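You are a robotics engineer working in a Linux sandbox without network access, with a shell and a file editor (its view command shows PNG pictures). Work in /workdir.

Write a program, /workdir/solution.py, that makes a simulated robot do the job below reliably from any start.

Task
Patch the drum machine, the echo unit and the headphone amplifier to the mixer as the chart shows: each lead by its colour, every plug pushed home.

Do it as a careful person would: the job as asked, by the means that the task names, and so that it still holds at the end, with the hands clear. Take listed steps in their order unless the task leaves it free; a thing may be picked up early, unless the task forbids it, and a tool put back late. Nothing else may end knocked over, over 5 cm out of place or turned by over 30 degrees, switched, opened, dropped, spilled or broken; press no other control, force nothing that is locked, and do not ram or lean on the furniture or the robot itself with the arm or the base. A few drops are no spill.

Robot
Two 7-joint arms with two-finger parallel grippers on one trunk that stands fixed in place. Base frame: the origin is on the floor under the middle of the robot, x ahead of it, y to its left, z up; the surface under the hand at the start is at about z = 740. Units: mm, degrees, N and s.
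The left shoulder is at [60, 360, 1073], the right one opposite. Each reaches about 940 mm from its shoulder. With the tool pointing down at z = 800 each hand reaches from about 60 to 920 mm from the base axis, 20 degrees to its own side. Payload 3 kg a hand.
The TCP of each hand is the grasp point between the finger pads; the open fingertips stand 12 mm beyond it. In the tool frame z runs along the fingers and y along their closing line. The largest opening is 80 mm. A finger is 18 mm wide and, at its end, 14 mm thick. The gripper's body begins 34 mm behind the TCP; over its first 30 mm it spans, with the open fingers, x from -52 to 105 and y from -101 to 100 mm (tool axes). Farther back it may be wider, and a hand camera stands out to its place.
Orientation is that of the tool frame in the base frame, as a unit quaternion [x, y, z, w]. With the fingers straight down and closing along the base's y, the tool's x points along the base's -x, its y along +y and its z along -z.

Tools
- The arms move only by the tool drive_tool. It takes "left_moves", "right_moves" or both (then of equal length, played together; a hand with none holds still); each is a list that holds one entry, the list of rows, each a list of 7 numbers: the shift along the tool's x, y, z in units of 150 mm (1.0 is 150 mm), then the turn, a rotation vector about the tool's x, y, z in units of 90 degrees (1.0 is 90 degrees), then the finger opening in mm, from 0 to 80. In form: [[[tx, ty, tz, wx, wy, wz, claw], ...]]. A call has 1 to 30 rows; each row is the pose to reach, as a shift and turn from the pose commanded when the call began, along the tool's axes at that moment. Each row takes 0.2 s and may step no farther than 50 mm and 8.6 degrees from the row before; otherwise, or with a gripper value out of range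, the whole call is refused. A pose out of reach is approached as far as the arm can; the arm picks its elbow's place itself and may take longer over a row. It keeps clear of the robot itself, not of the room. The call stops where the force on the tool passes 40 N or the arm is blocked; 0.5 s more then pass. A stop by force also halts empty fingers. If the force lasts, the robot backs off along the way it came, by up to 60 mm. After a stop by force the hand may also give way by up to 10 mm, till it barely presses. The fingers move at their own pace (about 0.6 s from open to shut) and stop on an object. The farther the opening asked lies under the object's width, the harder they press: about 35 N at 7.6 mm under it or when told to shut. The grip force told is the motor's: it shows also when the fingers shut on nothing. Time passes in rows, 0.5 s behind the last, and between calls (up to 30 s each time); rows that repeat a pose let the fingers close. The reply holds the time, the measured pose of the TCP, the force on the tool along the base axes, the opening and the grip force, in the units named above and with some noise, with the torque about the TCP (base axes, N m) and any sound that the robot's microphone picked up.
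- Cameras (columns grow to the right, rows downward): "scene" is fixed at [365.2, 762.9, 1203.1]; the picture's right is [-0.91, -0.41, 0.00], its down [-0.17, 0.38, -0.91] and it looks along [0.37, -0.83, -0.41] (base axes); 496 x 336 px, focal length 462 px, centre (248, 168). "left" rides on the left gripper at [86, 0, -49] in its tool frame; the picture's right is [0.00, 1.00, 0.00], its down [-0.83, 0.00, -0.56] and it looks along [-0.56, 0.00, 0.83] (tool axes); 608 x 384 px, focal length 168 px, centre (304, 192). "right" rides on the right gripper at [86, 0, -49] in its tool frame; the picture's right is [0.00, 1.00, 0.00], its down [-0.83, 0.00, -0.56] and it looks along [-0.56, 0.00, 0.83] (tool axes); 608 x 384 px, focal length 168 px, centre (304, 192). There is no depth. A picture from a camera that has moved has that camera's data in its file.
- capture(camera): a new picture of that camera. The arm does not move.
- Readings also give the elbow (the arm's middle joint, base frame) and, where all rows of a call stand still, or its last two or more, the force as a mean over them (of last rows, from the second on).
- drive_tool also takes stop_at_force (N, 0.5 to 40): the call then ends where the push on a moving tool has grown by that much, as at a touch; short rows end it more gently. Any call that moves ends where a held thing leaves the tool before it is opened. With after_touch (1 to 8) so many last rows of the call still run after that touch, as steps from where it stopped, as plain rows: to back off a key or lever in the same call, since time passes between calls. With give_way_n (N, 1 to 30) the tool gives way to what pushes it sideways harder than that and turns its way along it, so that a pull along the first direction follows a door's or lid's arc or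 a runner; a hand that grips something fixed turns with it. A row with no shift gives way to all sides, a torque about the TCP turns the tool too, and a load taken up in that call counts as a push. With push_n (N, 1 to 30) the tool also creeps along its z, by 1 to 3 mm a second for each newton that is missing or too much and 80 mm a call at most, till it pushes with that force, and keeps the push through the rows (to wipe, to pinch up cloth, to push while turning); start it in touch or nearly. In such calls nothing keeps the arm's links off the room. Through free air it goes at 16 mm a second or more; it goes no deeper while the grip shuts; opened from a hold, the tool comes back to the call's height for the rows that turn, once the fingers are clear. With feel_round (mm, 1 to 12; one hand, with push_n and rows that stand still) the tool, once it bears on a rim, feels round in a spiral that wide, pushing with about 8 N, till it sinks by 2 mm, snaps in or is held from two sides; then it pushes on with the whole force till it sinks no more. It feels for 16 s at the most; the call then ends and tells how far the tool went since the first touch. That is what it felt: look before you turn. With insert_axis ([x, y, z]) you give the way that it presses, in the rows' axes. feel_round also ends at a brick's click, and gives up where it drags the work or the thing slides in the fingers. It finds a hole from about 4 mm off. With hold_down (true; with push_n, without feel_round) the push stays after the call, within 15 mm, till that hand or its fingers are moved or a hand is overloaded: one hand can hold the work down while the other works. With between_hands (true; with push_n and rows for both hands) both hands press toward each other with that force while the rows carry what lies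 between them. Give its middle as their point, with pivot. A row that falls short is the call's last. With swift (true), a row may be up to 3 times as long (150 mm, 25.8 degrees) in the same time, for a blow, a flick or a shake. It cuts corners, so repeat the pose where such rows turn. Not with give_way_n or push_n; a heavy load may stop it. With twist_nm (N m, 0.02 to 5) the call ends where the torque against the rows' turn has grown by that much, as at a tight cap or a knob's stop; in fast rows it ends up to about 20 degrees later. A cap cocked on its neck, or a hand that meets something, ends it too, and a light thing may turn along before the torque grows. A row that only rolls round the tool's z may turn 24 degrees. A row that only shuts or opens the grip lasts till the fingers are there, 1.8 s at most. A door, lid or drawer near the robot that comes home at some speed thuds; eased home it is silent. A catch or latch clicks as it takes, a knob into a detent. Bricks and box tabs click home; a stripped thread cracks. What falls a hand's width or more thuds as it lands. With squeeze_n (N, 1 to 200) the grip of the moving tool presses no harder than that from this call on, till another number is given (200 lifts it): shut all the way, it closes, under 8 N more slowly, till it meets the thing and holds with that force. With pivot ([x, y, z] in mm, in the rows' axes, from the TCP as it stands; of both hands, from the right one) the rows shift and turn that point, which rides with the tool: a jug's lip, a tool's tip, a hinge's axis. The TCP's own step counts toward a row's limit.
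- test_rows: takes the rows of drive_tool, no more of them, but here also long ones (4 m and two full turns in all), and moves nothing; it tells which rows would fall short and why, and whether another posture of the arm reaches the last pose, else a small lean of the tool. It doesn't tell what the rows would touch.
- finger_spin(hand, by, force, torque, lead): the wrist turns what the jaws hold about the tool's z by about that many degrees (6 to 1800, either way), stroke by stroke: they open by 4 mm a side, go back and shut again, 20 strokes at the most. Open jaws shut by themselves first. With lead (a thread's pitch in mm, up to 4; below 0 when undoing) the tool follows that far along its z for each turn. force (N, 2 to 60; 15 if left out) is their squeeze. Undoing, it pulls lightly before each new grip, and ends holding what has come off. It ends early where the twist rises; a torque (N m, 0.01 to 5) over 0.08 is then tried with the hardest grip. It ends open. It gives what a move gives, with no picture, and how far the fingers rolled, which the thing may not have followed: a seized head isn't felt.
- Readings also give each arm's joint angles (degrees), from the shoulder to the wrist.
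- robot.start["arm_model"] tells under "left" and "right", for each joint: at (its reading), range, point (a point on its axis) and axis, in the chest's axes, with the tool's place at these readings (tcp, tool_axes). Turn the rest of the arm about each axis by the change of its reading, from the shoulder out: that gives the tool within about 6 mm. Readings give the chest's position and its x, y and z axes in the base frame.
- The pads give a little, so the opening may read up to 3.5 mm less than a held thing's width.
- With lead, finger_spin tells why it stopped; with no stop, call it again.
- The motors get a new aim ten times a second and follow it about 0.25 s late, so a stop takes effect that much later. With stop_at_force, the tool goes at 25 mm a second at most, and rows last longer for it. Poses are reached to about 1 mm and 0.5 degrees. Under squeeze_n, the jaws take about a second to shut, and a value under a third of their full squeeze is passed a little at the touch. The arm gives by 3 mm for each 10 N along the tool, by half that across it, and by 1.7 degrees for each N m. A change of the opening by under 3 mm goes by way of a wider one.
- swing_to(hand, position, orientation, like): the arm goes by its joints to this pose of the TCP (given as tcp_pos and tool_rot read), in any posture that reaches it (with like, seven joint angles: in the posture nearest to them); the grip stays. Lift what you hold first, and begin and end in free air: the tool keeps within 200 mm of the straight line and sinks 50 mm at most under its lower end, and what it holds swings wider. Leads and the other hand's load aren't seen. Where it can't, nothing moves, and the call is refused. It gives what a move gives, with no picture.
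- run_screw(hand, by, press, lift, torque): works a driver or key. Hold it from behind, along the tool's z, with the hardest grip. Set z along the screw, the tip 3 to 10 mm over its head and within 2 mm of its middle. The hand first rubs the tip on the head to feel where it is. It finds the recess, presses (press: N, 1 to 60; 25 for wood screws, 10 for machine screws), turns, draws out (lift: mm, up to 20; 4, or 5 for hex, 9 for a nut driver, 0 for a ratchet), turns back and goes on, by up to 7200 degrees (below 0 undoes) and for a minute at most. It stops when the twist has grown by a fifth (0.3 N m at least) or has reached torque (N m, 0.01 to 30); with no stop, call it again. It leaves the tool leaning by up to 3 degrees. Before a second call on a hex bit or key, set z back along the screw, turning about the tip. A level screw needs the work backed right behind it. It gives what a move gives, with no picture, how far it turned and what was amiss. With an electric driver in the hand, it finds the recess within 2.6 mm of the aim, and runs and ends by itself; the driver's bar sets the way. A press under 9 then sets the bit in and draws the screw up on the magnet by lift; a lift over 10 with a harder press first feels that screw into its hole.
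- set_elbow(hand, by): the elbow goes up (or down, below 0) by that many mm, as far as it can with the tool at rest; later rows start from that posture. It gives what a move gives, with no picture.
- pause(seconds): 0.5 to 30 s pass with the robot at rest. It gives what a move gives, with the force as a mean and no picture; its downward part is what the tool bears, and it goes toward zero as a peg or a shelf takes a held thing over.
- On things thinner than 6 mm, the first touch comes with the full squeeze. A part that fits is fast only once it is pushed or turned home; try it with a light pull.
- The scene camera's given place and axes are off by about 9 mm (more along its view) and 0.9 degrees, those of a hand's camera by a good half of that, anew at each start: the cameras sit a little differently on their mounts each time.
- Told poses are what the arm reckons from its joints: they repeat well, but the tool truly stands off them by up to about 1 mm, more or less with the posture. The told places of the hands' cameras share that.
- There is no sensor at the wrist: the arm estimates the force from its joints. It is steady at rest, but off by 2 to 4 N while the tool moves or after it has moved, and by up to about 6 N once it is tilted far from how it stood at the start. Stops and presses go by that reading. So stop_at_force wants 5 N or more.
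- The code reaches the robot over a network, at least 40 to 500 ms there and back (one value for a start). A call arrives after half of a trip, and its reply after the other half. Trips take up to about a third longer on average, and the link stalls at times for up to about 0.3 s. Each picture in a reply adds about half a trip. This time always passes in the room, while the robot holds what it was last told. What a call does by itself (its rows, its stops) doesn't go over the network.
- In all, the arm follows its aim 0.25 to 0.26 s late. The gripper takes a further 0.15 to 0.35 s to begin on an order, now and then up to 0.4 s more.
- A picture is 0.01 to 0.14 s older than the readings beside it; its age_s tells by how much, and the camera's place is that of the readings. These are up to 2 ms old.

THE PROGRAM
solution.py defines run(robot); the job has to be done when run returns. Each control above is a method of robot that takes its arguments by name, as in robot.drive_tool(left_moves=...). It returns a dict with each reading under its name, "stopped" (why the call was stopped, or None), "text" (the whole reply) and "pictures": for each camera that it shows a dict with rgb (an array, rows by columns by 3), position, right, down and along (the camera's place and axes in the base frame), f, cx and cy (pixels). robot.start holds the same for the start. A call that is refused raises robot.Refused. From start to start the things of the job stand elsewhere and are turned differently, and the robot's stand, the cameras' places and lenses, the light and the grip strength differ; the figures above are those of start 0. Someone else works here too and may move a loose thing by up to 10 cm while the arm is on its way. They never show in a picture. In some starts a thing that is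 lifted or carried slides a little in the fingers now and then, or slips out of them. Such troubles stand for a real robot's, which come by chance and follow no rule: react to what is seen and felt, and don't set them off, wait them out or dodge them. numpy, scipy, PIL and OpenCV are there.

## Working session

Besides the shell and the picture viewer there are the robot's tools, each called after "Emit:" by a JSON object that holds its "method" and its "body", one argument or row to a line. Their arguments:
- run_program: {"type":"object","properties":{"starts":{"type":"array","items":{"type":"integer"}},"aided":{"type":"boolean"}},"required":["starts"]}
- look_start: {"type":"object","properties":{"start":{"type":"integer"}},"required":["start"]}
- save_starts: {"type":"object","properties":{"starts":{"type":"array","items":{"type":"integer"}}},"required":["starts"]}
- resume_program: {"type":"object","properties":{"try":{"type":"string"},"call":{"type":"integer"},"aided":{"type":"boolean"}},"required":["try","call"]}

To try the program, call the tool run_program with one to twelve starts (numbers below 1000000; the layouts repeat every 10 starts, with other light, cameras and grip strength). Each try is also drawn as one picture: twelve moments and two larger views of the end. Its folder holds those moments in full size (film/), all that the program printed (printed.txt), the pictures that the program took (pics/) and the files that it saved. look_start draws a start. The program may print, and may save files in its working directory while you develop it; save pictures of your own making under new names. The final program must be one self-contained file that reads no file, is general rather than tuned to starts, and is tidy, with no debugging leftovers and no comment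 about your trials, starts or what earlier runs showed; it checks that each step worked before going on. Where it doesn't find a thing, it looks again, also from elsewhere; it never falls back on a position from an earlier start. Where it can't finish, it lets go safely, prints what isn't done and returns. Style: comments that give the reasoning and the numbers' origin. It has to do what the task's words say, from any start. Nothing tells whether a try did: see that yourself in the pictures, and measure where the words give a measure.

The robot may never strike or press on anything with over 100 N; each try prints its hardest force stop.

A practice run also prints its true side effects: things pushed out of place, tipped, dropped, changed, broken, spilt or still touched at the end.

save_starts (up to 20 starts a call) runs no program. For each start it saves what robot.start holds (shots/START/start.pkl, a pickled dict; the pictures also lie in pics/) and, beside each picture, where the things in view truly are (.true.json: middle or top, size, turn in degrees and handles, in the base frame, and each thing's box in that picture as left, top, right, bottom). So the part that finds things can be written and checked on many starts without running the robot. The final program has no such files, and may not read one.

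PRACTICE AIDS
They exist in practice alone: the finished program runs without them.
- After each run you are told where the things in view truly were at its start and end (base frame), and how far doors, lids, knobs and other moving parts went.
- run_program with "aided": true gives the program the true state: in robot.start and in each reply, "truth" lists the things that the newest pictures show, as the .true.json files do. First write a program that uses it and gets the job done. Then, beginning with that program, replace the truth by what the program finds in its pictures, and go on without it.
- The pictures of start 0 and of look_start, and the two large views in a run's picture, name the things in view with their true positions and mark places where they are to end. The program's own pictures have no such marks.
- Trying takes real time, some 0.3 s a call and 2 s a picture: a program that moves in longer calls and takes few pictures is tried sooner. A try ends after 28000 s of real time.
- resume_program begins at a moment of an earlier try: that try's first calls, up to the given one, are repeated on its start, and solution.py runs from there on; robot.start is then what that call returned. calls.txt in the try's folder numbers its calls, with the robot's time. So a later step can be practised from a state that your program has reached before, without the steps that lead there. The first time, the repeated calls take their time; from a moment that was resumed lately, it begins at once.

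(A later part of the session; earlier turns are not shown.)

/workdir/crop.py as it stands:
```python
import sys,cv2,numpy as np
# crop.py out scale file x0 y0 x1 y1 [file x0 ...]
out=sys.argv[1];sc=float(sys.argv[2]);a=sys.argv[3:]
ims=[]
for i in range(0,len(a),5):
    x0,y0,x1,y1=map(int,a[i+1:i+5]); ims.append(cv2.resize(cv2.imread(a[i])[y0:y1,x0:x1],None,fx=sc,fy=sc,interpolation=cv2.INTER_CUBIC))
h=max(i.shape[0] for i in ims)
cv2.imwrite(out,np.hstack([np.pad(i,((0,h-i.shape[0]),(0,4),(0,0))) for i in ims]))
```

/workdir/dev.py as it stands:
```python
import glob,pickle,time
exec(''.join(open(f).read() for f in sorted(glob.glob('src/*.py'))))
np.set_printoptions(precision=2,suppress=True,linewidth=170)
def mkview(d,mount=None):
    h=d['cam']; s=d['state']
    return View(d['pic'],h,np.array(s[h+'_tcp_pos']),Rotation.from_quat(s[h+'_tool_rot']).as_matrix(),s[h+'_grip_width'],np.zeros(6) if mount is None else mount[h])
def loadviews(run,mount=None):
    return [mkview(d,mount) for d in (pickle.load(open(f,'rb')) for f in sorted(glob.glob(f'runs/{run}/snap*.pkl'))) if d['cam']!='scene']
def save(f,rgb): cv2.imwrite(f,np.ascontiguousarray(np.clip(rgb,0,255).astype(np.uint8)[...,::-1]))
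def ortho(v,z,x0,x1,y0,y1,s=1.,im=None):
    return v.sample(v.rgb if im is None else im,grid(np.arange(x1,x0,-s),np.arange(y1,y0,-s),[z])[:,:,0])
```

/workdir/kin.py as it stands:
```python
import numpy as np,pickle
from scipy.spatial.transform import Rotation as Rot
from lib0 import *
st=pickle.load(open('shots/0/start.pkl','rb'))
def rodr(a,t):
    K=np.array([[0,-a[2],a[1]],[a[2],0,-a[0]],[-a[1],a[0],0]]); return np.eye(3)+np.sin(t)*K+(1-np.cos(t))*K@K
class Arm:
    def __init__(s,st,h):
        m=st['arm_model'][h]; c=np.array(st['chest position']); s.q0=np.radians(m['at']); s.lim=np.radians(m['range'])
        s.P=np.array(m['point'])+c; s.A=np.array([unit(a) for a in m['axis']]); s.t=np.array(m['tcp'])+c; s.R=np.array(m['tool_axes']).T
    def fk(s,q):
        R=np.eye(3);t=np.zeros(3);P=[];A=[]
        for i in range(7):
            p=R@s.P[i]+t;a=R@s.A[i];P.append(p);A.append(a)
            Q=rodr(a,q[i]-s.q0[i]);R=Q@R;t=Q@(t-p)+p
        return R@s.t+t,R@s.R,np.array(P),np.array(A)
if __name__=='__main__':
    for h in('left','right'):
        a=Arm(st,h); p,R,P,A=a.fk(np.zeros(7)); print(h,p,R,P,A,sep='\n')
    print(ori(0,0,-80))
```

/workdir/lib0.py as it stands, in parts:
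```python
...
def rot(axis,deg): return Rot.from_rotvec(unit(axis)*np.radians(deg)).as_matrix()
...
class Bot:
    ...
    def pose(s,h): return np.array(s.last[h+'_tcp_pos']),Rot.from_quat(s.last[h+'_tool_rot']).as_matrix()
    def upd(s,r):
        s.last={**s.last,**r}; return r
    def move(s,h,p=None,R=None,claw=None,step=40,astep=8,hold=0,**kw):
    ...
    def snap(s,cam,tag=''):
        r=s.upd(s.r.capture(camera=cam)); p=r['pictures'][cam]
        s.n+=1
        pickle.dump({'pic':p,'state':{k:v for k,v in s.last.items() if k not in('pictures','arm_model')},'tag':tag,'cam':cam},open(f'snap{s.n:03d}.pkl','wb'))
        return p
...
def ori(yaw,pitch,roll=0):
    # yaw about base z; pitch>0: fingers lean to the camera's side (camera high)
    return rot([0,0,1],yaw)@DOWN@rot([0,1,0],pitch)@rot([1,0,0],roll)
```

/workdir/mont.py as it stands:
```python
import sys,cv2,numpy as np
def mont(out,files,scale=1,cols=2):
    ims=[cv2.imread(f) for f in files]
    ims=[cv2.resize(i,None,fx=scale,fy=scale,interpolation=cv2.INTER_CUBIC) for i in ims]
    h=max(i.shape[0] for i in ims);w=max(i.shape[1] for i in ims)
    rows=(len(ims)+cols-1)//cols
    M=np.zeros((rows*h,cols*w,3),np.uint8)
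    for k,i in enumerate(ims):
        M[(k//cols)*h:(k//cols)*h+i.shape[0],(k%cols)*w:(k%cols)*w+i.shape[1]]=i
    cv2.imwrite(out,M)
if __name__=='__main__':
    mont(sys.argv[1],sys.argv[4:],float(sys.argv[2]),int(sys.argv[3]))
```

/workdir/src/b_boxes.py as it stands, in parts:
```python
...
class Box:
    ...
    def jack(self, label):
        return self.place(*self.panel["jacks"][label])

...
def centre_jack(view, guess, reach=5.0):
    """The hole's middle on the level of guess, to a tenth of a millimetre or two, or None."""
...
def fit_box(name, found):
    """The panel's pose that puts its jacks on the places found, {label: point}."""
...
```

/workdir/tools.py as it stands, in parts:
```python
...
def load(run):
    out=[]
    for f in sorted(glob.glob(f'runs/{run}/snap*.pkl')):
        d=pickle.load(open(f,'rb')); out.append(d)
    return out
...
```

View /workdir/v/m.png

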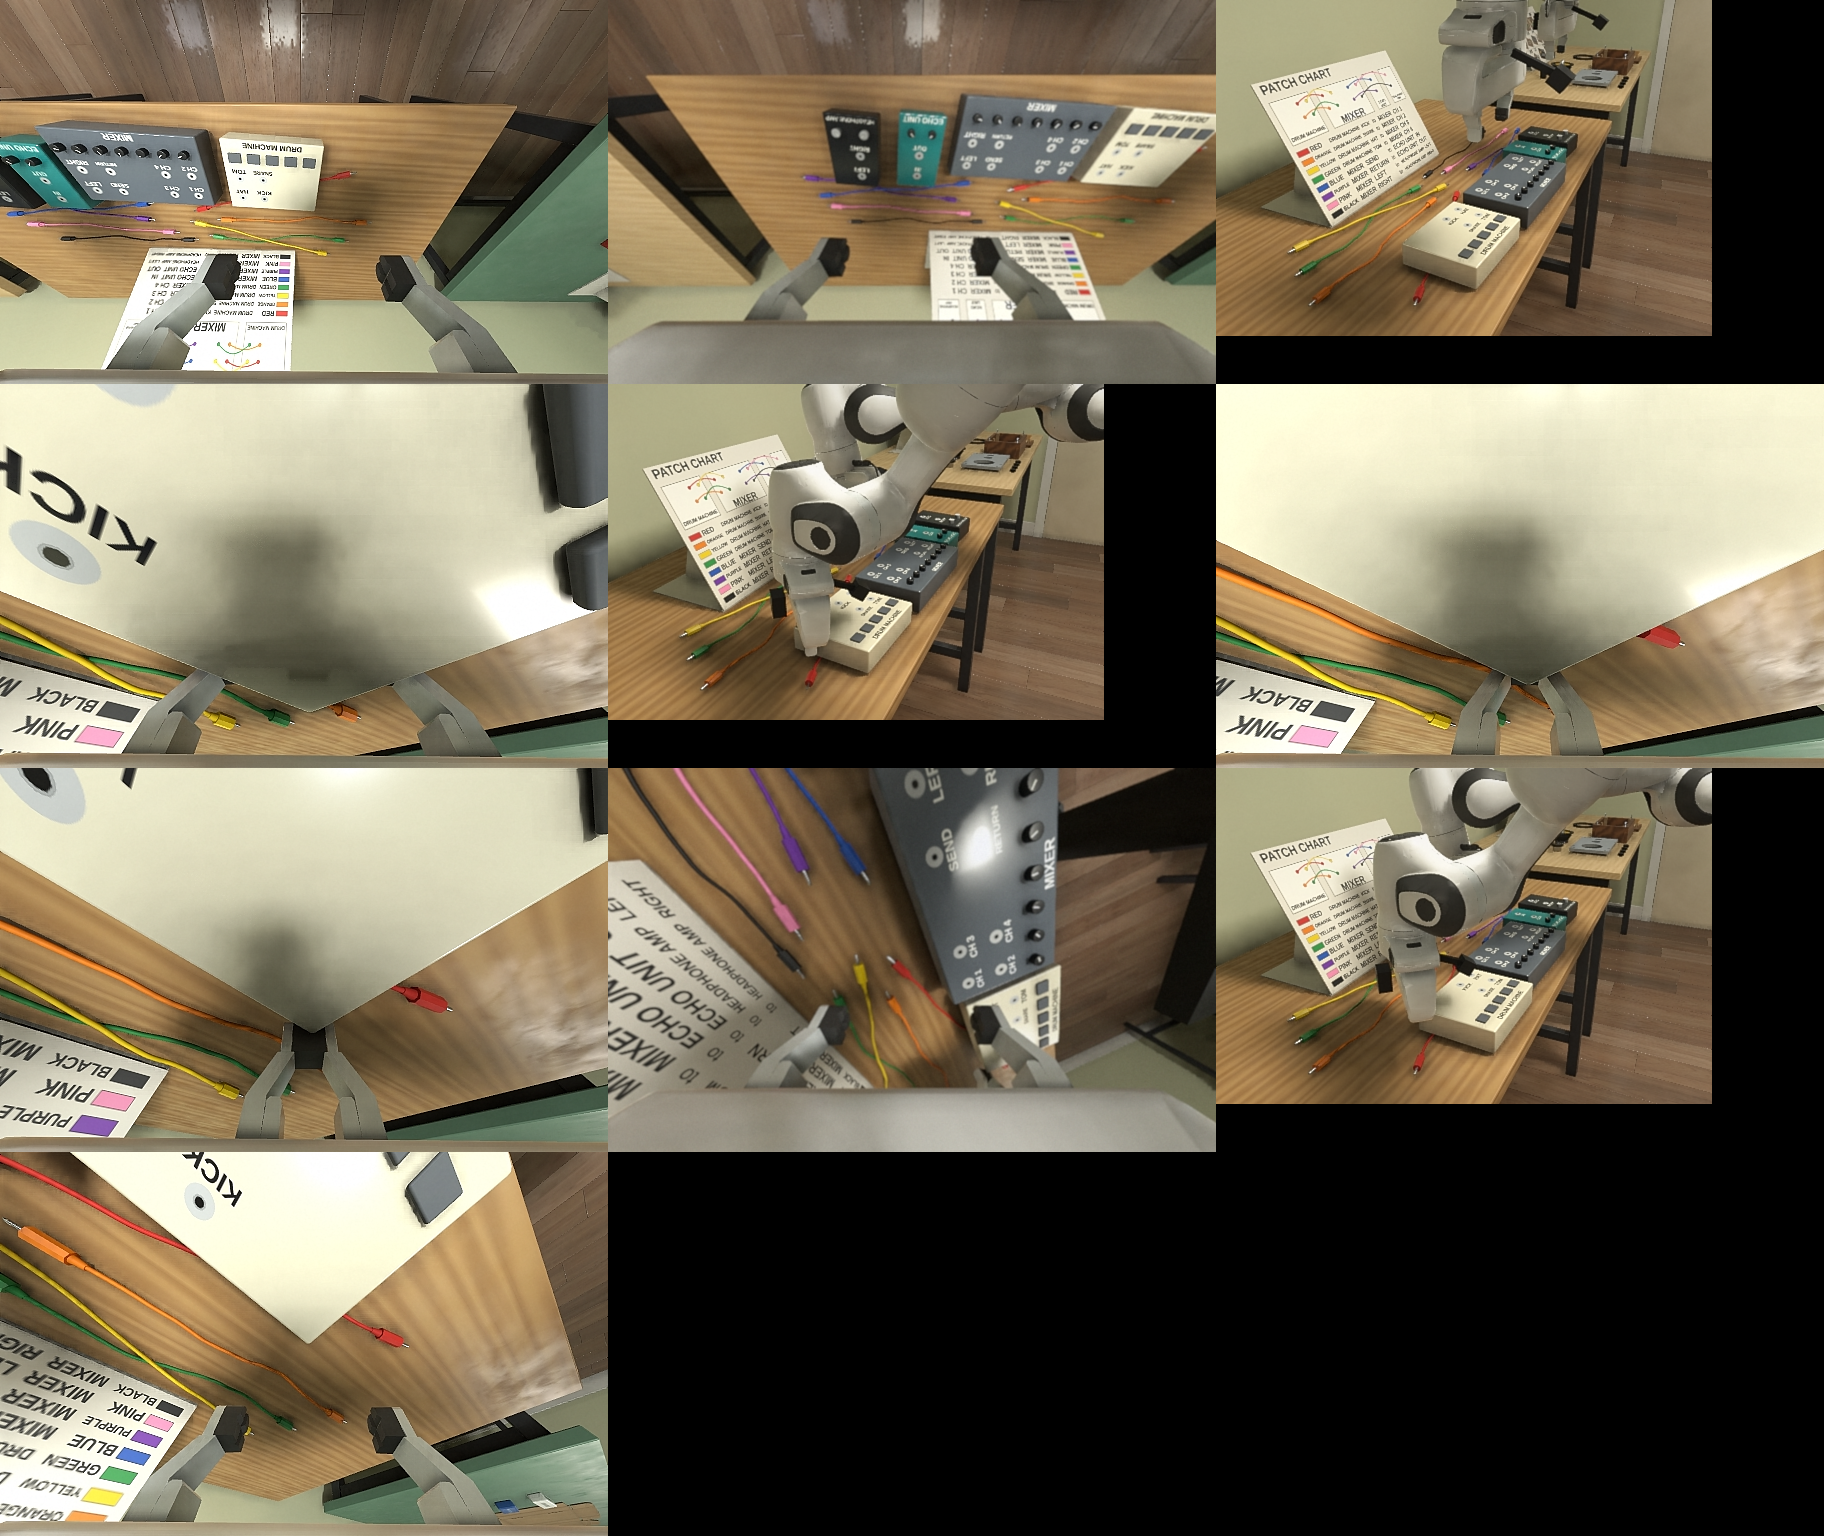

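```bash
cd /workdir && cat lib0.py > solution.py && cat >> solution.py <<'E'
def run(robot):
    b=Bot(robot)
    mid=np.array([658.7,135.9,786.0]); Z=rot([0,0,1],-3.9)
    def pl(u,v,w): return mid+Z@[u,v,w]
    def rep(t):
        r=b.upd(robot.pause(seconds=0.5)); print(t,b.pose('left')[0],r['left_ft_force'],r['left_grip_width'],r['left_gripper_force'])
    b.move('right',[690,-130,880],ori(80,30,0)); 
    R=ori(-3.9,15)
    tip=R@[9,0,12]
    b.move('left',pl(68+5,40,40)-tip,R,claw=0)
    b.move('left',pl(68+5,40,-22)-tip,R,step=10,hold=2); rep('down'); b.snap('left'); b.snap('scene'); b.snap('right')
    b.move('left',pl(68-3,40,-22)-tip,R,step=2,hold=2); rep('touch'); b.snap('left')
    for k in (4,8,12,16):
        b.move('left',pl(68-3-k*0.8,40,-22+k)-tip,R,step=2,hold=0); rep(f'lift{k}'); b.snap('left')
    b.snap('right'); b.snap('scene')
    b.upd(robot.pause(seconds=3)); rep('later');b.snap('left')
    b.move('left',pl(68-3-10,40,-22)-tip,R,step=2,hold=0); rep('set'); b.snap('left')
    b.move('left',pl(68+5,40,60)-tip,R); b.snap('left')
E
```

```text
(no output)
```

Emit:
{"method": "run_program", "body": {
  "starts": [0],
  "aided": true
}}

```text
start 0: the program ran to its end; ended at 31 s after 32 calls; force stops 0; side effects: none; picture: runs/010_start0/film.png
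truly, at the start (base frame, mm): red patch lead middle [716.0, 115.0, 743.0]; red jack plug middle [669.0, 277.0, 747.0], turned 109.0 degrees; red jack plug middle [763.0, -48.0, 746.0], turned -1.0 degrees; orange patch lead middle [800.0, 170.0, 743.0]; orange jack plug middle [803.0, 339.0, 746.0], turned 178.0 degrees; orange jack plug middle [797.0, 1.0, 746.0], turned 0.0 degrees; yellow patch lead middle [871.0, 90.0, 745.0]; yellow jack plug middle [928.0, 249.0, 746.0], turned 165.0 degrees; yellow jack plug middle [811.0, -69.0, 746.0], turned -19.0 degrees; green patch lead middle [870.0, 127.0, 743.0]; green jack plug middle [871.0, 293.0, 746.0], turned -21.0 degrees; green jack plug middle [860.0, -39.0, 746.0], turned -47.0 degrees; blue patch lead middle [767.0, -347.0, 744.0]; blue jack plug middle [749.0, -179.0, 746.0], turned -178.0 degrees; blue jack plug middle [783.0, -515.0, 746.0], turned -6.0 degrees; purple patch lead middle [766.0, -368.0, 743.0]
truly, at the end (base frame, mm): red patch lead middle [716.0, 115.0, 743.0]; red jack plug middle [668.0, 277.0, 746.0], turned 104.0 degrees; red jack plug middle [763.0, -47.0, 746.0], turned 28.0 degrees; orange patch lead middle [800.0, 170.0, 743.0]; orange jack plug middle [803.0, 339.0, 746.0], turned 178.0 degrees; orange jack plug middle [797.0, 1.0, 746.0], turned 0.0 degrees; yellow patch lead middle [871.0, 90.0, 745.0]; yellow jack plug middle [928.0, 249.0, 746.0], turned 165.0 degrees; yellow jack plug middle [811.0, -69.0, 746.0], turned -19.0 degrees; green patch lead middle [870.0, 127.0, 743.0]; green jack plug middle [871.0, 293.0, 746.0], turned -21.0 degrees; green jack plug middle [860.0, -39.0, 746.0], turned -47.0 degrees; blue patch lead middle [767.0, -347.0, 744.0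]; blue jack plug middle [749.0, -179.0, 746.0], turned -178.0 degrees; purple patch lead middle [766.0, -368.0, 743.0]; purple jack plug middle [797.0, -203.0, 746.0], turned -128.0 degrees
down [746.2 170.  772.7] [-0.6, 0.6, -0.4] 0.0 27.7
touch [740.1 171.2 774.5] [4.3, 1.0, -0.1] 0.0 27.1
lift4 [733.7 171.1 775.3] [2.7, 1.7, -2.7] 0.0 27.2
lift8 [731.3 170.6 780.5] [2.0, 1.2, -2.7] 0.0 27.0
lift12 [728.9 171.5 784.9] [2.2, 0.3, -2.3] 0.0 27.3
lift16 [725.3 171.1 789.7] [2.2, 1.4, -1.9] 0.0 27.0
later [725.3 171.1 789.6] [2.0, 1.3, -1.8] 0.0 27.6
set [726.5 170.7 775.6] [-0.1, 0.6, 0.8] 0.0 27.0
```

```bash
cd /workdir && python mont.py v/m.png 0.75 4 $(ls runs/010_start0/pics/*.png | tail -n +4)
```

```text
(no output)
```

View /workdir/v/m.png

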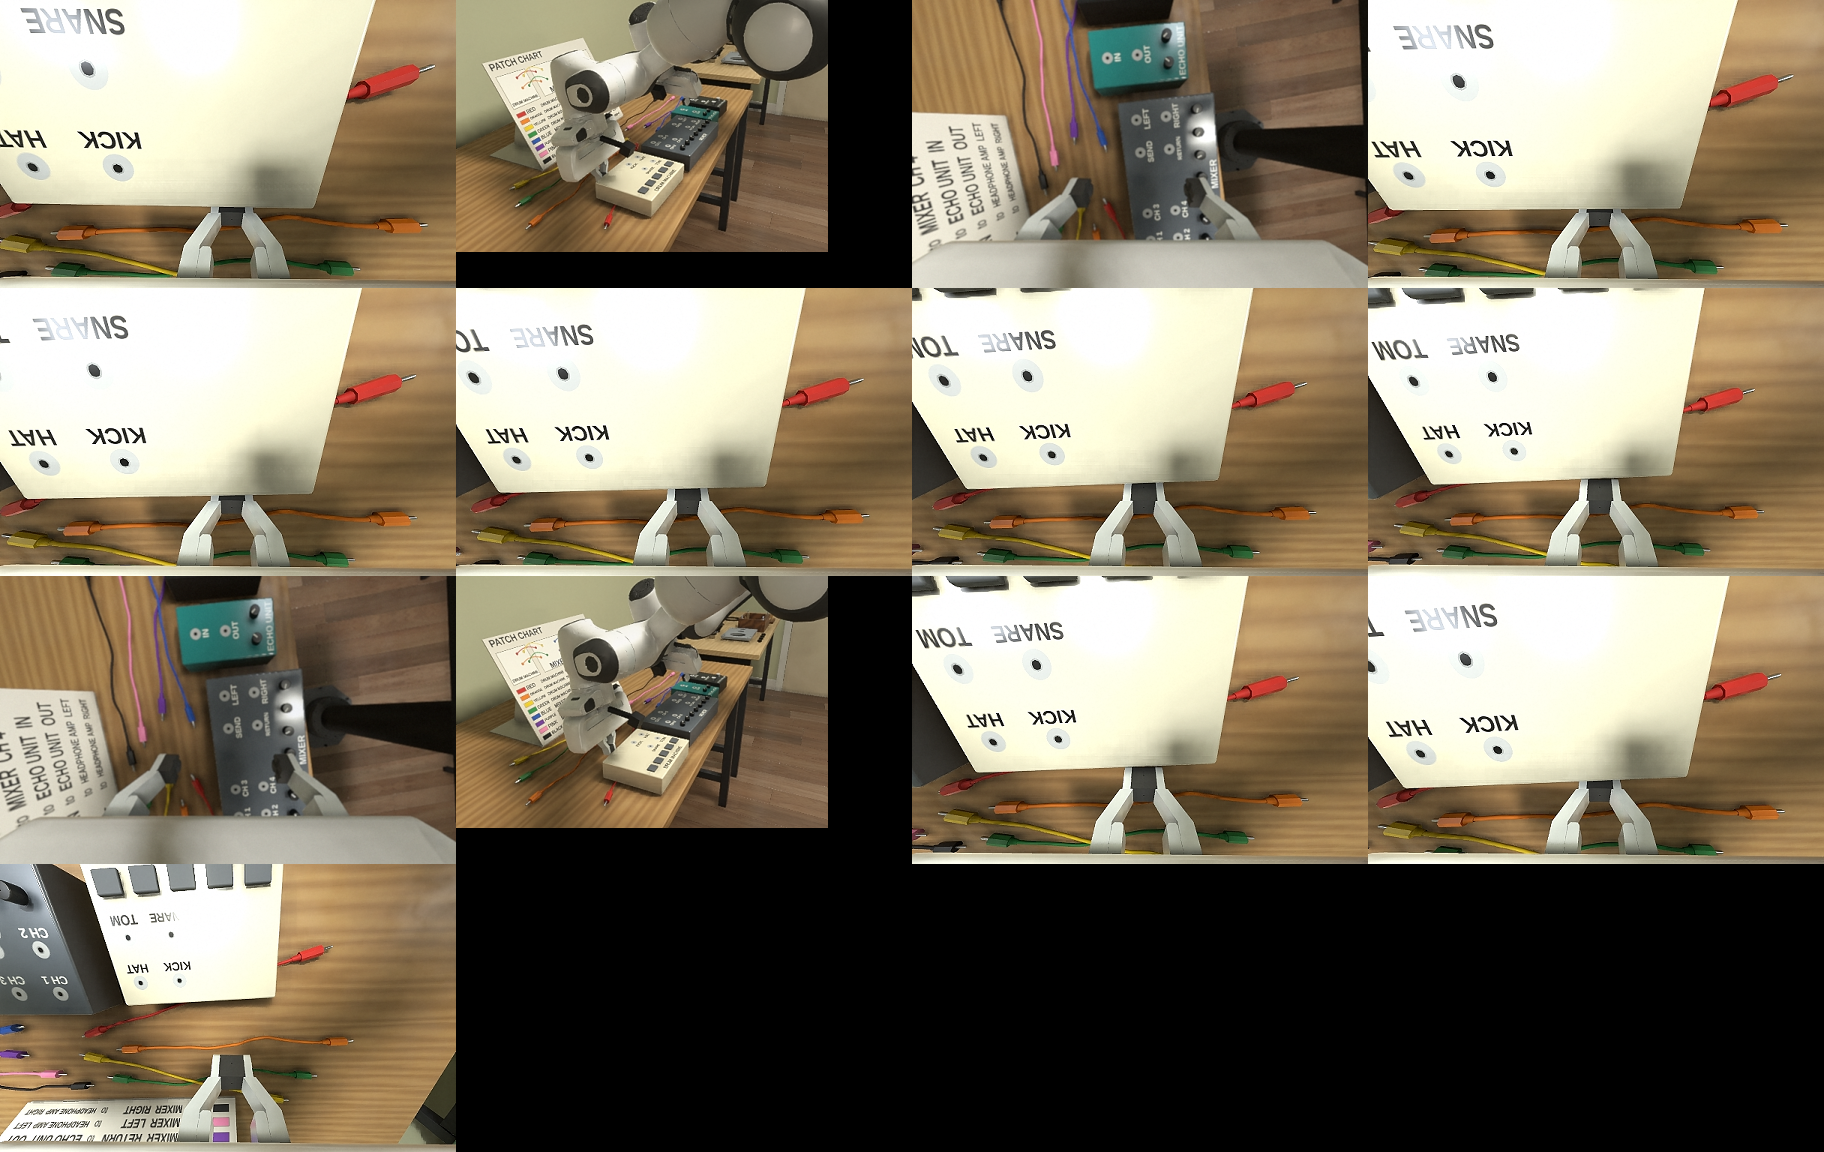

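```bash
cd /workdir && cat > t4.py <<'E'
exec(open('dev.py').read())
import sys
cal=pickle.load(open('cal.pkl','rb'))
V=[v for v in loadviews(sys.argv[1],cal[int(sys.argv[1][-1])][0]) if v.hand=='left']
box=Box('drum machine',*cal[int(sys.argv[1][-1])][1]['drum machine'])
for v in V:
    f={}
    for l in box.panel['jacks']:
        j=centre_jack(v,box.jack(l),10)
        if j is not None: f[l]=j
    if len(f)>1:
        box=fit_box('drum machine',f)
        d={(a,b):round(np.linalg.norm(f[a]-f[b]),1) for a,b in itertools.combinations(f,2)}
        print(v.tcp,v.eye,box.middle,round(box.yaw,1),d)
E
python t4.py 010_start0
```

```text
[746.2 170.  772.7] [674.04 172.76 839.83] [659.25 136.3  786.02] -4.2 {('KICK', 'SNARE'): np.float64(42.6)}
[740.1 171.2 774.5] [666.76 174.08 840.81] [656.29 136.73 786.02] -3.4 {('KICK', 'SNARE'): np.float64(43.0)}
[733.7 171.1 775.3] [661.93 173.78 842.53] [650.68 136.03 786.02] -2.4 {('KICK', 'HAT'): np.float64(42.3), ('KICK', 'SNARE'): np.float64(43.0), ('HAT', 'SNARE'): np.float64(60.6)}
[731.3 170.6 780.5] [659.31 174.47 847.84] [648.01 135.79 786.02] -1.9 {('KICK', 'HAT'): np.float64(42.3), ('KICK', 'SNARE'): np.float64(43.0), ('HAT', 'SNARE'): np.float64(60.6)}
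[728.9 171.5 784.9] [656.83 174.98 852.03] [646.34 136.81 786.02] -1.1 {('KICK', 'HAT'): np.float64(42.1), ('KICK', 'SNARE'): np.float64(42.9), ('HAT', 'SNARE'): np.float64(60.3)}
[725.3 171.1 789.7] [652.85 173.77 856.62] [643.05 136.46 786.02] -0.5 {('KICK', 'HAT'): np.float64(42.2), ('KICK', 'SNARE'): np.float64(43.0), ('KICK', 'TOM'): np.float64(60.1), ('HAT', 'SNARE'): np.float64(60.5), ('HAT', 'TOM'): np.float64(43.1), ('SNARE', 'TOM'): np.float64(42.1)}
[725.3 171.1 789.6] [652.85 173.77 856.62] [643.   136.46 786.02] -0.4 {('KICK', 'HAT'): np.float64(42.2), ('KICK', 'SNARE'): np.float64(43.0), ('HAT', 'SNARE'): np.float64(60.4)}
[726.5 170.7 775.6] [654.62 174.17 842.74] [642.84 136.62 786.02] -0.5 {('KICK', 'HAT'): np.float64(42.2), ('KICK', 'SNARE'): np.float64(42.9), ('HAT', 'SNARE'): np.float64(60.3)}
[746.8 169.9 854.1] [674.82 173.27 921.84] [642.73 135.95 786.02] -0.3 {('KICK', 'HAT'): np.float64(42.3), ('KICK', 'SNARE'): np.float64(43.1), ('KICK', 'TOM'): np.float64(60.2), ('HAT', 'SNARE'): np.float64(60.4), ('HAT', 'TOM'): np.float64(43.1), ('SNARE', 'TOM'): np.float64(42.1)}
```

```bash
cd /workdir
ls runs/007_start0; cat runs/007_start0/printed.txt | cut -c1-220 | tail -30; tail -30 runs/007_start0/calls.txt | cut -c1-200
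```

```text
calls.txt
film
film.png
pics
printed.txt
snap001.pkl
snap002.pkl
snap003.pkl
snap004.pkl
snap005.pkl
snap006.pkl
snap007.pkl
snap008.pkl
snap009.pkl
snap010.pkl
snap011.pkl
snap012.pkl
snap013.pkl
snap014.pkl
snap015.pkl
snap016.pkl
snap017.pkl
snap018.pkl
snap019.pkl
solution.py
 [-0.97 -0.    0.26]]
A ready [-0.5, -1.6, 0.1] [0.2, 1.0, 7.4] 10.8 24.3 [35.2, 25.0, -5.7, 94.4, -14.7, 61.5, 97.4] [17.8, 27.6, 4.7, 125.5, 142.6, 82.1, -165.2]
A there [0.0, -1.1, 0.2] [-0.1, 0.5, 6.2] 10.8 24.3 [35.2, 25.0, -5.7, 94.4, -14.7, 61.5, 97.4] [20.1, 30.7, 6.0, 117.4, 144.7, 76.8, -164.3]
A shut [-1.9, 0.2, 0.6] [2.6, 0.4, 5.5] 10.8 2.4 [35.2, 25.0, -5.7, 94.5, -14.7, 61.5, 97.3] [20.1, 30.7, 6.0, 117.4, 144.7, 76.8, -164.3]
B open [0.3, -0.8, 0.7] [0.1, 0.7, 6.6] 21.9 2.4 [35.2, 25.0, -5.7, 94.4, -14.7, 61.6, 97.3] [20.1, 30.7, 6.0, 117.4, 144.7, 76.8, -164.3]
[([660.0, 59.0, 999.0], 75, array([ 0.11, -0.28, 25.26])), ([793.0, 106.0, 759.0], 43, array([259.63, -91.89,  67.19]))]
B turned [2.3, 1.1, 0.9] [-1.0, 0.7, 7.1] 21.9 2.4 [7.6, 32.7, 9.5, 87.0, 39.5, 77.0, 61.2] [20.1, 30.7, 6.0, 117.4, 144.7, 76.8, -164.3]
[([660.0, 59.0, 999.0], 75, array([-0.03, -0.38, 25.12])), ([793.0, 106.0, 759.0], 43, array([259.48, -91.99,  67.05]))]
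B shut [1.3, 1.5, 0.7] [-0.2, 0.3, 5.3] 11.4 2.4 [7.6, 32.7, 9.5, 87.0, 39.5, 77.0, 61.2] [20.1, 30.7, 6.0, 117.4, 144.8, 76.8, -164.3]
A open [2.6, 0.7, 0.7] [-0.8, 1.6, 5.8] 11.4 24.3 [7.6, 32.8, 9.5, 87.0, 39.5, 77.0, 61.2] [20.0, 30.8, 5.9, 117.3, 144.1, 76.9, -163.9]
[([660.0, 59.0, 999.0], 75, array([1.52, 0.22, 6.48])), ([794.0, 106.0, 759.0], 42, array([-244.53,  -91.78,  100.09]))]
[([742.0, 330.0, 1014.0], 0, array([0.62, 0.51, 6.46])), ([786.0, 324.0, 779.0], 3, array([ 80.55,  -4.94, 231.8 ]))]
[([723.0, 261.0, 915.0], 0, array([-0.53, -0.67,  6.08])), ([804.0, 309.0, 749.0], 71, array([ 12.42,  48.12, 190.13]))]
[([703.0, 116.0, 832.0], 1, array([ 0.52, -0.63,  5.7 ])), ([797.0, 303.0, 746.0], 90, array([-36.84, 185.99, 128.08]))]
[([703.0, 116.0, 816.0], 0, array([ 0.19, -0.79,  5.9 ])), ([795.0, 303.0, 746.0], 90, array([-44.34, 186.39, 112.26]))]
30 [ 0.  -0.2 29.5] [-1.7, -0.2, 3.1] chest axes: [[1.0, 0.0, 0.0], [0.0, 1.0, 0.0], [0.0, 0.0, 1.0]]
28 [ 0.  -0.2 28.4] [-1.7, -0.5, 1.9] chest axes: [[1.0, 0.0, 0.0], [0.0, 1.0, 0.0], [0.0, 0.0, 1.0]]
26 [-0.8  0.3 26. ] [-0.8, -0.3, 3.2] chest axes: [[1.0, 0.0, 0.0], [0.0, 1.0, 0.0], [0.0, 0.0, 1.0]]
24 [ 0.  -0.6 24.2] [-3.8, -0.5, 3.3] chest axes: [[1.0, 0.0, 0.0001], [0.0, 1.0, 0.0], [-0.0001, 0.0, 1.0]]
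22 [ 0.  -0.3 23.3] [-3.7, -2.5, 5.4] chest axes: [[1.0, 0.0, 0.0001], [0.0, 1.0, 0.0], [-0.0001, 0.0, 1.0]]
20 [ 0.  -0.5 20.1] [-4.4, -3.9, 5.5] chest axes: [[1.0, 0.0, 0.0001], [0.0, 1.0, 0.0001], [-0.0001, -0.0001, 1.0]]
18 [ 0.2 -0.3 19. ] [-4.2, -2.5, 7.1] chest axes: [[1.0, 0.0, 0.0001], [0.0, 1.0, 0.0], [-0.0001, 0.0, 1.0]]
16 [ 0.  -0.4 17.9] [-5.0, -3.6, 10.4] chest axes: [[1.0, 0.0, 0.0002], [0.0, 1.0, 0.0001], [-0.0002, -0.0001, 1.0]]
14 [ 0.1 -0.3 14. ] [-4.7, -2.6, 10.4] heard: snap
12 [-0.1 -0.2 12.8] [-4.8, -2.3, 12.8] chest axes: [[1.0, 0.0, 0.0003], [0.0, 1.0, 0.0001], [-0.0003, -0.0001, 1.0]]
move left [700.2 116.7 798.5] stopped None err 3.010240261647456 [700.1 116.5 801.5]
10 [-0.1 -0.2 13. ] [-4.4, -3.8, 15.8] chest axes: [[1.0, 0.0, 0.0004], [0.0, 1.0, 0.0001], [-0.0004, -0.0001, 1.0]]
[([703.0, 116.0, 796.0], 0, array([ 0.27, -0.5 ,  6.21])), ([794.0, 303.0, 746.0], 90, array([-53.48, 186.35,  95.36]))]
move left [640.   116.5  904.82] stopped None err 8.214626413642124 [641.2 118.7 897. ]
[([703.0, 116.0, 797.0], 0, array([ -4.23,  -2.92, 117.47])), ([795.0, 304.0, 746.0], 90, array([-58.84, 184.93, 207.68]))]
24 31.0 s capture
25 31.1 s capture
26 32.3 s drive_tool
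27 35.9 s drive_tool
28 38.8 s drive_tool
29 38.9 s capture
30 39.0 s capture
31 40.4 s drive_tool
32 40.4 s capture
33 42.2 s drive_tool
34 42.3 s capture
35 42.4 s capture
36 43.4 s drive_tool
37 43.5 s capture
38 44.7 s drive_tool
39 45.9 s drive_tool
40 47.0 s drive_tool
41 48.2 s drive_tool
42 49.4 s drive_tool
43 50.5 s drive_tool
44 51.7 s drive_tool
45 52.9 s drive_tool
46 54.1 s drive_tool
47 55.2 s drive_tool
48 56.4 s drive_tool
49 56.5 s capture
50 58.3 s drive_tool
51 59.6 s drive_tool
52 59.7 s capture
53 59.8 s capture
```

```bash
cd /workdir && diff <(cat lib0.py) runs/007_start0/solution.py | cut -c3- ; cat lib0.py > solution.py && cat >> solution.py <<'E'
def run(robot):
    b=Bot(robot); b.claw['left']=0
    def rep(t):
        r=b.upd(robot.pause(seconds=0.5)); print(t,b.pose('left')[0],r['left_ft_force'],r['left_wrist_torque'],r['left_grip_width'],[x.get('middle') for x in r.get('truth',[]) if 'orange jack' in str(x)])
    p,R=b.pose('left'); rep('start')
    for k in range(2,26,2):
        r=b.move('left',p+[0,0,k],R,step=2); 
        if 'heard' in r['text']: print(r['text'][-60:])
        b.snap('left'); rep(k)
    b.snap('scene')
E
```

```text
a58,101
def tr(b,col,h='left'):
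    p,R=b.pose(h)
    return [(t['centre'],t.get('tilt'),R.T@(t['centre']-p)) for t in b.last.get('truth',[]) if t['name'].startswith(col+' jack')]
def F(b,s): print(s,b.last['left_ft_force'],b.last['right_ft_force'],b.last['left_grip_width'],b.last['right_grip_width'],b.last['left_joint angles'],b.last['right_joint angles'])
def run(robot):
    b=Bot(robot)
    print(robot.test_rows(left_moves=[[[-3.,0,1.5,0,0,0,80]]]))
    R=ori(-90,0)
    b.move('left',[803,339,800],R,claw=30)
    b.move('left',[803,339,753],R,step=10,hold=1)
    r=b.move('left',claw=0,hold=3); print('grip',r['left_grip_width'],r['left_gripper_force'])
    b.move('left',[790,330,900],R); b.snap('left'); print(tr(b,'orange'))
    b.move('left',[720,250,1000],ori(0,0))
    # truth centre C of the 50 mm plug; in the tool frame at (0,0,7)
    C=np.array([660,60,1000.]); yaw=60; dip=15
    R90=ori(yaw,-dip); a=R90[:,0]; yB=R90[:,1]
    b.move('left',C-R90@[0,0,7],R90); b.snap('left'); print(tr(b,'orange')); F(b,'shown')
    RA=frame(-a,-yB if np.cross(-yB,-a)[2]<0 else yB); print('RA',RA)
    RA=frame(-a,yB); 
    if RA[2,0]>0: RA=frame(-a,-yB)     # camera below
    tipp=C+a*25
    b.move('right',[520,-200,1000],ori(30,0),claw=24)
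    b.move('right',tipp+a*50,RA); b.snap('right'); F(b,'A ready')
    b.move('right',tipp+a*1,RA,step=15,hold=1); b.snap('right'); b.snap('left'); F(b,'A there')
    b.move('right',claw=0,hold=3); F(b,'A shut')
    b.move('left',claw=22,hold=2); F(b,'B open'); b.snap('left'); print(tr(b,'orange','right'))
    R30=ori(yaw,60-dip); G=C-a*3
    b.move('left',G-R30@[0,0,3],R30,hold=1); F(b,'B turned'); b.snap('left'); print(tr(b,'orange','right'))
    b.move('left',claw=0,hold=3); F(b,'B shut')
    b.move('right',claw=24,hold=2); F(b,'A open'); b.snap('left'); print(tr(b,'orange'));b.snap('right');b.snap('scene')
    b.move('right',tipp+a*80,RA)
    b.move('right',[520,-300,1000],ori(30,0))
    R=ori(0,-30)
    b.move('left',[740,330,1020],R); b.snap('left'); b.snap('scene');print(tr(b,'orange'))
    b.move('left',[720,260,920],R); b.snap('scene');print(tr(b,'orange'))
    J=np.array([701.7,116.7,785.9])
    b.move('left',J+[0,0,50]-R@[0,0,3],R,hold=1); b.snap('left'); b.snap('scene');print(tr(b,'orange'))
    b.move('left',J+[0,0,32]-R@[0,0,3],R,hold=1); b.snap('left'); print(tr(b,'orange'))
    for z in range(30,8,-2):
        r=b.move('left',J+[0,0,z]-R@[0,0,3],R,hold=2); print(z,b.pose('left')[0]+R@[0,0,3]-J,r['left_ft_force'],r['text'].split('\n')[-1][:80])
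        if r['left_ft_force'][2]>20: break
    b.snap('left'); print(tr(b,'orange'))
    b.move('left',claw=24,hold=2)
    b.move('left',b.pose('left')[0]-R[:,2]*120,R);b.snap('left'); b.snap('scene');print(tr(b,'orange'))
```

Emit:
{"method": "resume_program", "body": {
  "try": "007_start0",
  "call": 49,
  "aided": true
}}

```text
start 0: the program ran to its end; ended at 83 s after 38 calls; force stops 0; side effects: mix orange lead a is still touched; picture: runs/011_start0/film.png
truly, at the start (base frame, mm): red patch lead middle [716.0, 115.0, 743.0]; red jack plug middle [669.0, 277.0, 747.0], turned 109.0 degrees; red jack plug middle [763.0, -48.0, 746.0], turned -1.0 degrees; orange patch lead middle [800.0, 170.0, 743.0]; orange jack plug middle [803.0, 339.0, 746.0], turned 178.0 degrees; orange jack plug middle [797.0, 1.0, 746.0], turned 0.0 degrees; yellow patch lead middle [871.0, 90.0, 745.0]; yellow jack plug middle [928.0, 249.0, 746.0], turned 165.0 degrees; yellow jack plug middle [811.0, -69.0, 746.0], turned -19.0 degrees; green patch lead middle [870.0, 127.0, 743.0]; green jack plug middle [871.0, 293.0, 746.0], turned -21.0 degrees; green jack plug middle [860.0, -39.0, 746.0], turned -47.0 degrees; blue patch lead middle [767.0, -347.0, 744.0]; blue jack plug middle [749.0, -179.0, 746.0], turned -178.0 degrees; blue jack plug middle [783.0, -515.0, 746.0], turned -6.0 degrees; purple patch lead middle [766.0, -368.0, 743.0]
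truly, at the end (base frame, mm): red patch lead middle [716.0, 115.0, 743.0]; red jack plug middle [669.0, 277.0, 746.0], turned 66.0 degrees; orange patch lead middle [775.0, 169.0, 805.0]; orange jack plug middle [704.0, 115.0, 821.0], turned 0.0 degrees; orange jack plug middle [795.0, 304.0, 746.0], turned 16.0 degrees; yellow patch lead middle [871.0, 90.0, 745.0]; yellow jack plug middle [928.0, 249.0, 746.0], turned 165.0 degrees; green patch lead middle [870.0, 127.0, 743.0]; green jack plug middle [871.0, 293.0, 746.0], turned -21.0 degrees; green jack plug middle [860.0, -39.0, 746.0], turned -47.0 degrees; blue patch lead middle [767.0, -347.0, 744.0]; blue jack plug middle [749.0, -179.0, 746.0], turned -178.0 degrees; blue jack plug middle [783.0, -515.0, 746.0], turned -6.0 degrees; purple patch lead middle [766.0, -368.0, 743.0]; purple jack plug middle [797.0, -203.0, 746.0], turned -128.0 degrees; purple jack plug middle [734.0, -533.0, 746.0], turned -26.0 degrees
start [700.4 116.3 801.6] [-4.5, -4.0, 16.2] [-0.03, 0.29, 0.27] 11.4 [None, None]
2 [700.3 116.4 801.7] [-4.3, -4.4, 13.8] [-0.01, 0.23, 0.26] 11.4 [None, None]
move left [700.4 116.2 805.5] stopped None err 3.524202037341219 [700.3 116.6 802. ]
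4 [700.4 116.6 802. ] [-3.4, -3.5, 8.7] [-0.08, 0.26, 0.24] 11.4 [None, None]
move left [700.4 116.2 807.5] stopped None err 5.458021619598031 [700.5 117.5 802.2]
6 [700.5 117.5 802.2] [-1.0, -2.8, -1.8] [-0.14, 0.14, 0.25] 11.4 [None, None]
8 [700.5 118.  807.9] [-2.9, 2.4, -6.6] [0.0, 0.11, 0.08] 11.4 [None, None]
10 [701.3 115.3 812.9] [-0.1, -0.6, -6.6] [0.07, -0.11, 0.29] 11.4 [None, None]
12 [700.7 115.6 813.7] [1.3, -2.0, -5.8] [-0.04, -0.19, 0.3] 11.4 [None, None]
14 [699.8 116.4 815.7] [1.7, -3.2, -6.2] [0.09, -0.09, 0.35] 11.4 [None, None]
16 [700.2 117.  817. ] [-1.2, -0.8, -7.8] [0.1, -0.04, 0.35] 11.4 [None, None]
18 [699.9 115.6 818.7] [-0.6, -1.3, -7.9] [0.16, 0.04, 0.36] 11.4 [None, None]
20 [700.9 116.7 821.9] [-1.3, -0.7, -8.4] [0.07, -0.07, 0.26] 11.4 [None, None]
22 [700.8 116.3 823.4] [-0.7, -1.1, -8.9] [0.06, -0.11, 0.26] 11.4 [None, None]
24 [700.4 115.9 825.7] [1.2, -3.0, -8.0] [0.11, -0.18, 0.3] 11.4 [None, None]
```

```bash
cd /workdir && ls runs/011_start0/pics/ | tail -8; python mont.py v/m.png 1 3 $(ls runs/011_start0/pics/*.png | tail -n 13 | sed -n '1p;4p;6p;9p;12p;13p')
```

```text
093_left.json
093_left.png
096_left.json
096_left.png
099_left.json
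099_left.png
102_scene.json
102_scene.png
```

View /workdir/v/m.png

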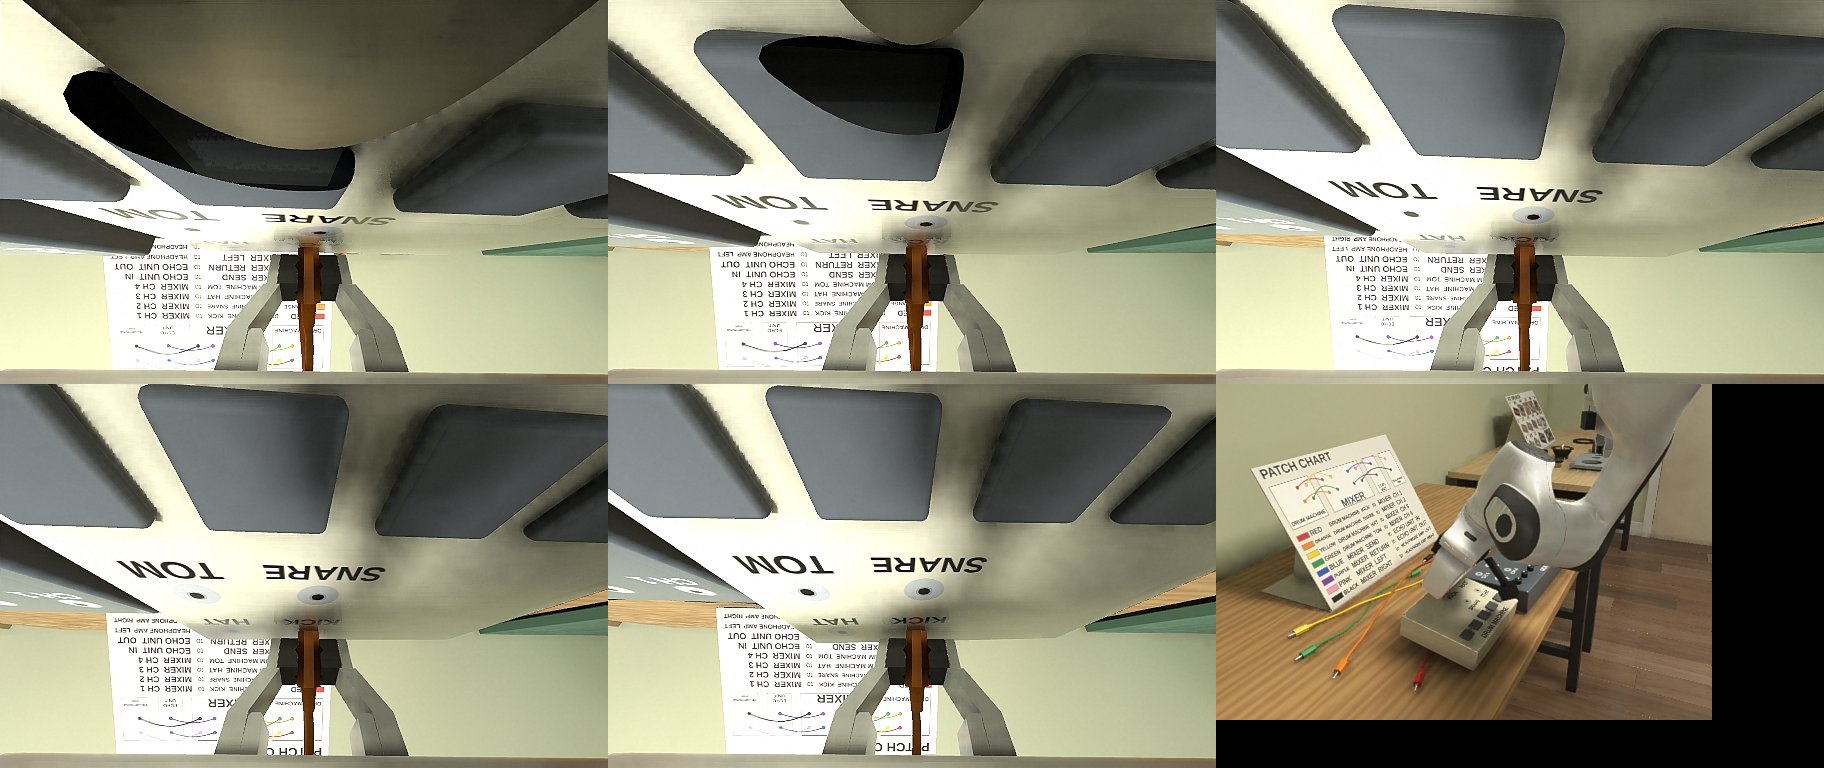

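```bash
cd /workdir
python kin.py; python - <<'E'
import pickle
st=pickle.load(open('/workdir/shots/0/start.pkl','rb'))
print(st['arm_model']['left']['range'],st['arm_model']['right']['range'],st.keys())
for s in range(10):
    st=pickle.load(open(f'/workdir/shots/{s}/start.pkl','rb')); print(st['chest position'],st['left_tcp_pos'],st['right_tcp_pos'],st['left_tool_rot'])
E
```

```text
left
[ -27.78  360.07 1979.88]
[[ 1.  0.  0.]
 [-0.  1.  0.]
 [-0. -0.  1.]]
[[  60.1   360.   1072.9 ]
 [  60.1   360.   1072.9 ]
 [  60.16  359.98 1388.9 ]
 [ 142.67  359.96 1388.91]
 [  60.23  360.07 1772.88]
 [  60.23  360.07 1772.88]
 [ -27.78  360.04 1879.88]]
[[ 0.  0. -1.]
 [ 0.  1.  0.]
 [-0.  0. -1.]
 [ 0.  1. -0.]
 [-0. -0. -1.]
 [ 0.  1. -0.]
 [-0. -0. -1.]]
right
[ -27.96 -359.95 1979.98]
[[ 1.  0.  0.]
 [-0.  1.  0.]
 [-0. -0.  1.]]
[[  60.1  -360.   1072.9 ]
 [  60.1  -360.   1072.9 ]
 [  60.15 -360.03 1388.89]
 [ 142.56 -359.97 1388.89]
 [  60.03 -360.03 1772.92]
 [  60.03 -360.03 1772.92]
 [ -27.94 -359.98 1879.98]]
[[ 0.  0.  1.]
 [-0.  1.  0.]
 [ 0.  0.  1.]
 [ 0.  1.  0.]
 [ 0. -0.  1.]
 [ 0.  1.  0.]
 [ 0.  0.  1.]]
[[-1.    0.    0.  ]
 [ 0.    0.17  0.98]
 [ 0.    0.98 -0.17]]
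[[-164.0, 164.0], [-99.0, 99.0], [-164.0, 164.0], [6.0, 174.0], [-164.0, 164.0], [-33.0, 179.0], [-209.0, 119.0]] [[-164.0, 164.0], [-99.0, 99.0], [-164.0, 164.0], [6.0, 174.0], [-164.0, 164.0], [-33.0, 179.0], [-209.0, 119.0]] dict_keys(['stopped', 'text', 't', 'left_tcp_pos', 'left_tool_rot', 'left_ft_force', 'left_wrist_torque', 'left_grip_width', 'left_gripper_force', 'left_joint angles', 'left_elbow', 'right_tcp_pos', 'right_tool_rot', 'right_ft_force', 'right_wrist_torque', 'right_grip_width', 'right_gripper_force', 'right_joint angles', 'right_elbow', 'chest position', 'chest axes', 'pictures', 'arm_model'])
[0.1, -0.0, 1072.9] [589.8, 197.2, 1007.1] [630.0, -303.5, 1024.5] [-0.001, 1.0, 0.0, -0.001]
[0.1, -0.0, 1073.0] [581.8, 208.7, 1033.3] [528.7, -247.8, 1044.9] [-0.001, 1.0, 0.001, -0.001]
[-0.0, -0.0, 1072.9] [579.0, 254.7, 1009.7] [535.1, -286.3, 1095.5] [0.0, 1.0, 0.0, 0.0]
[0.2, 0.0, 1072.9] [562.6, 278.4, 1004.7] [584.8, -179.4, 1026.3] [0.0, 1.0, 0.0, 0.001]
[-0.0, 0.1, 1072.9] [541.1, 267.6, 1085.4] [615.8, -311.2, 1055.5] [-0.001, 1.0, 0.0, 0.0]
[-0.2, 0.0, 1073.1] [626.1, 118.4, 1099.6] [541.9, -352.9, 1008.8] [0.001, 1.0, 0.0, 0.0]
[-0.1, -0.0, 1073.0] [540.6, 190.5, 1020.0] [601.1, -346.4, 1006.1] [0.001, 1.0, 0.0, 0.0]
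[-0.1, -0.0, 1073.1] [523.6, 172.7, 1037.1] [566.7, -350.8, 1086.5] [0.0, 1.0, 0.0, -0.001]
[0.1, -0.1, 1073.1] [544.9, 97.7, 1062.4] [422.7, -295.7, 1003.3] [0.0, 1.0, 0.0, -0.001]
[-0.1, 0.0, 1072.9] [653.3, 157.9, 1059.9] [460.0, -341.6, 1104.2] [0.001, 1.0, 0.0, 0.0]
```

```bash
cd /workdir && python crop.py v/m.png 3 runs/007_start0/pics/$(ls runs/007_start0/pics | grep scene.png | sed -n 2p) 100 0 400 200; ls runs/007_start0/pics | grep png | tr '\n' ' '; python mont.py v/m2.png 1 3 $(ls runs/007_start0/pics/*.png | sed -n '4,12p')
```

```text
000_left.png 000_right.png 000_scene.png 007_left.png 011_left.png 015_right.png 017_right.png 018_left.png 022_left.png 024_left.png 028_left.png 029_right.png 030_scene.png 035_left.png 036_scene.png 038_scene.png 040_left.png 041_scene.png 043_left.png 057_left.png 061_left.png 062_scene.png 
```

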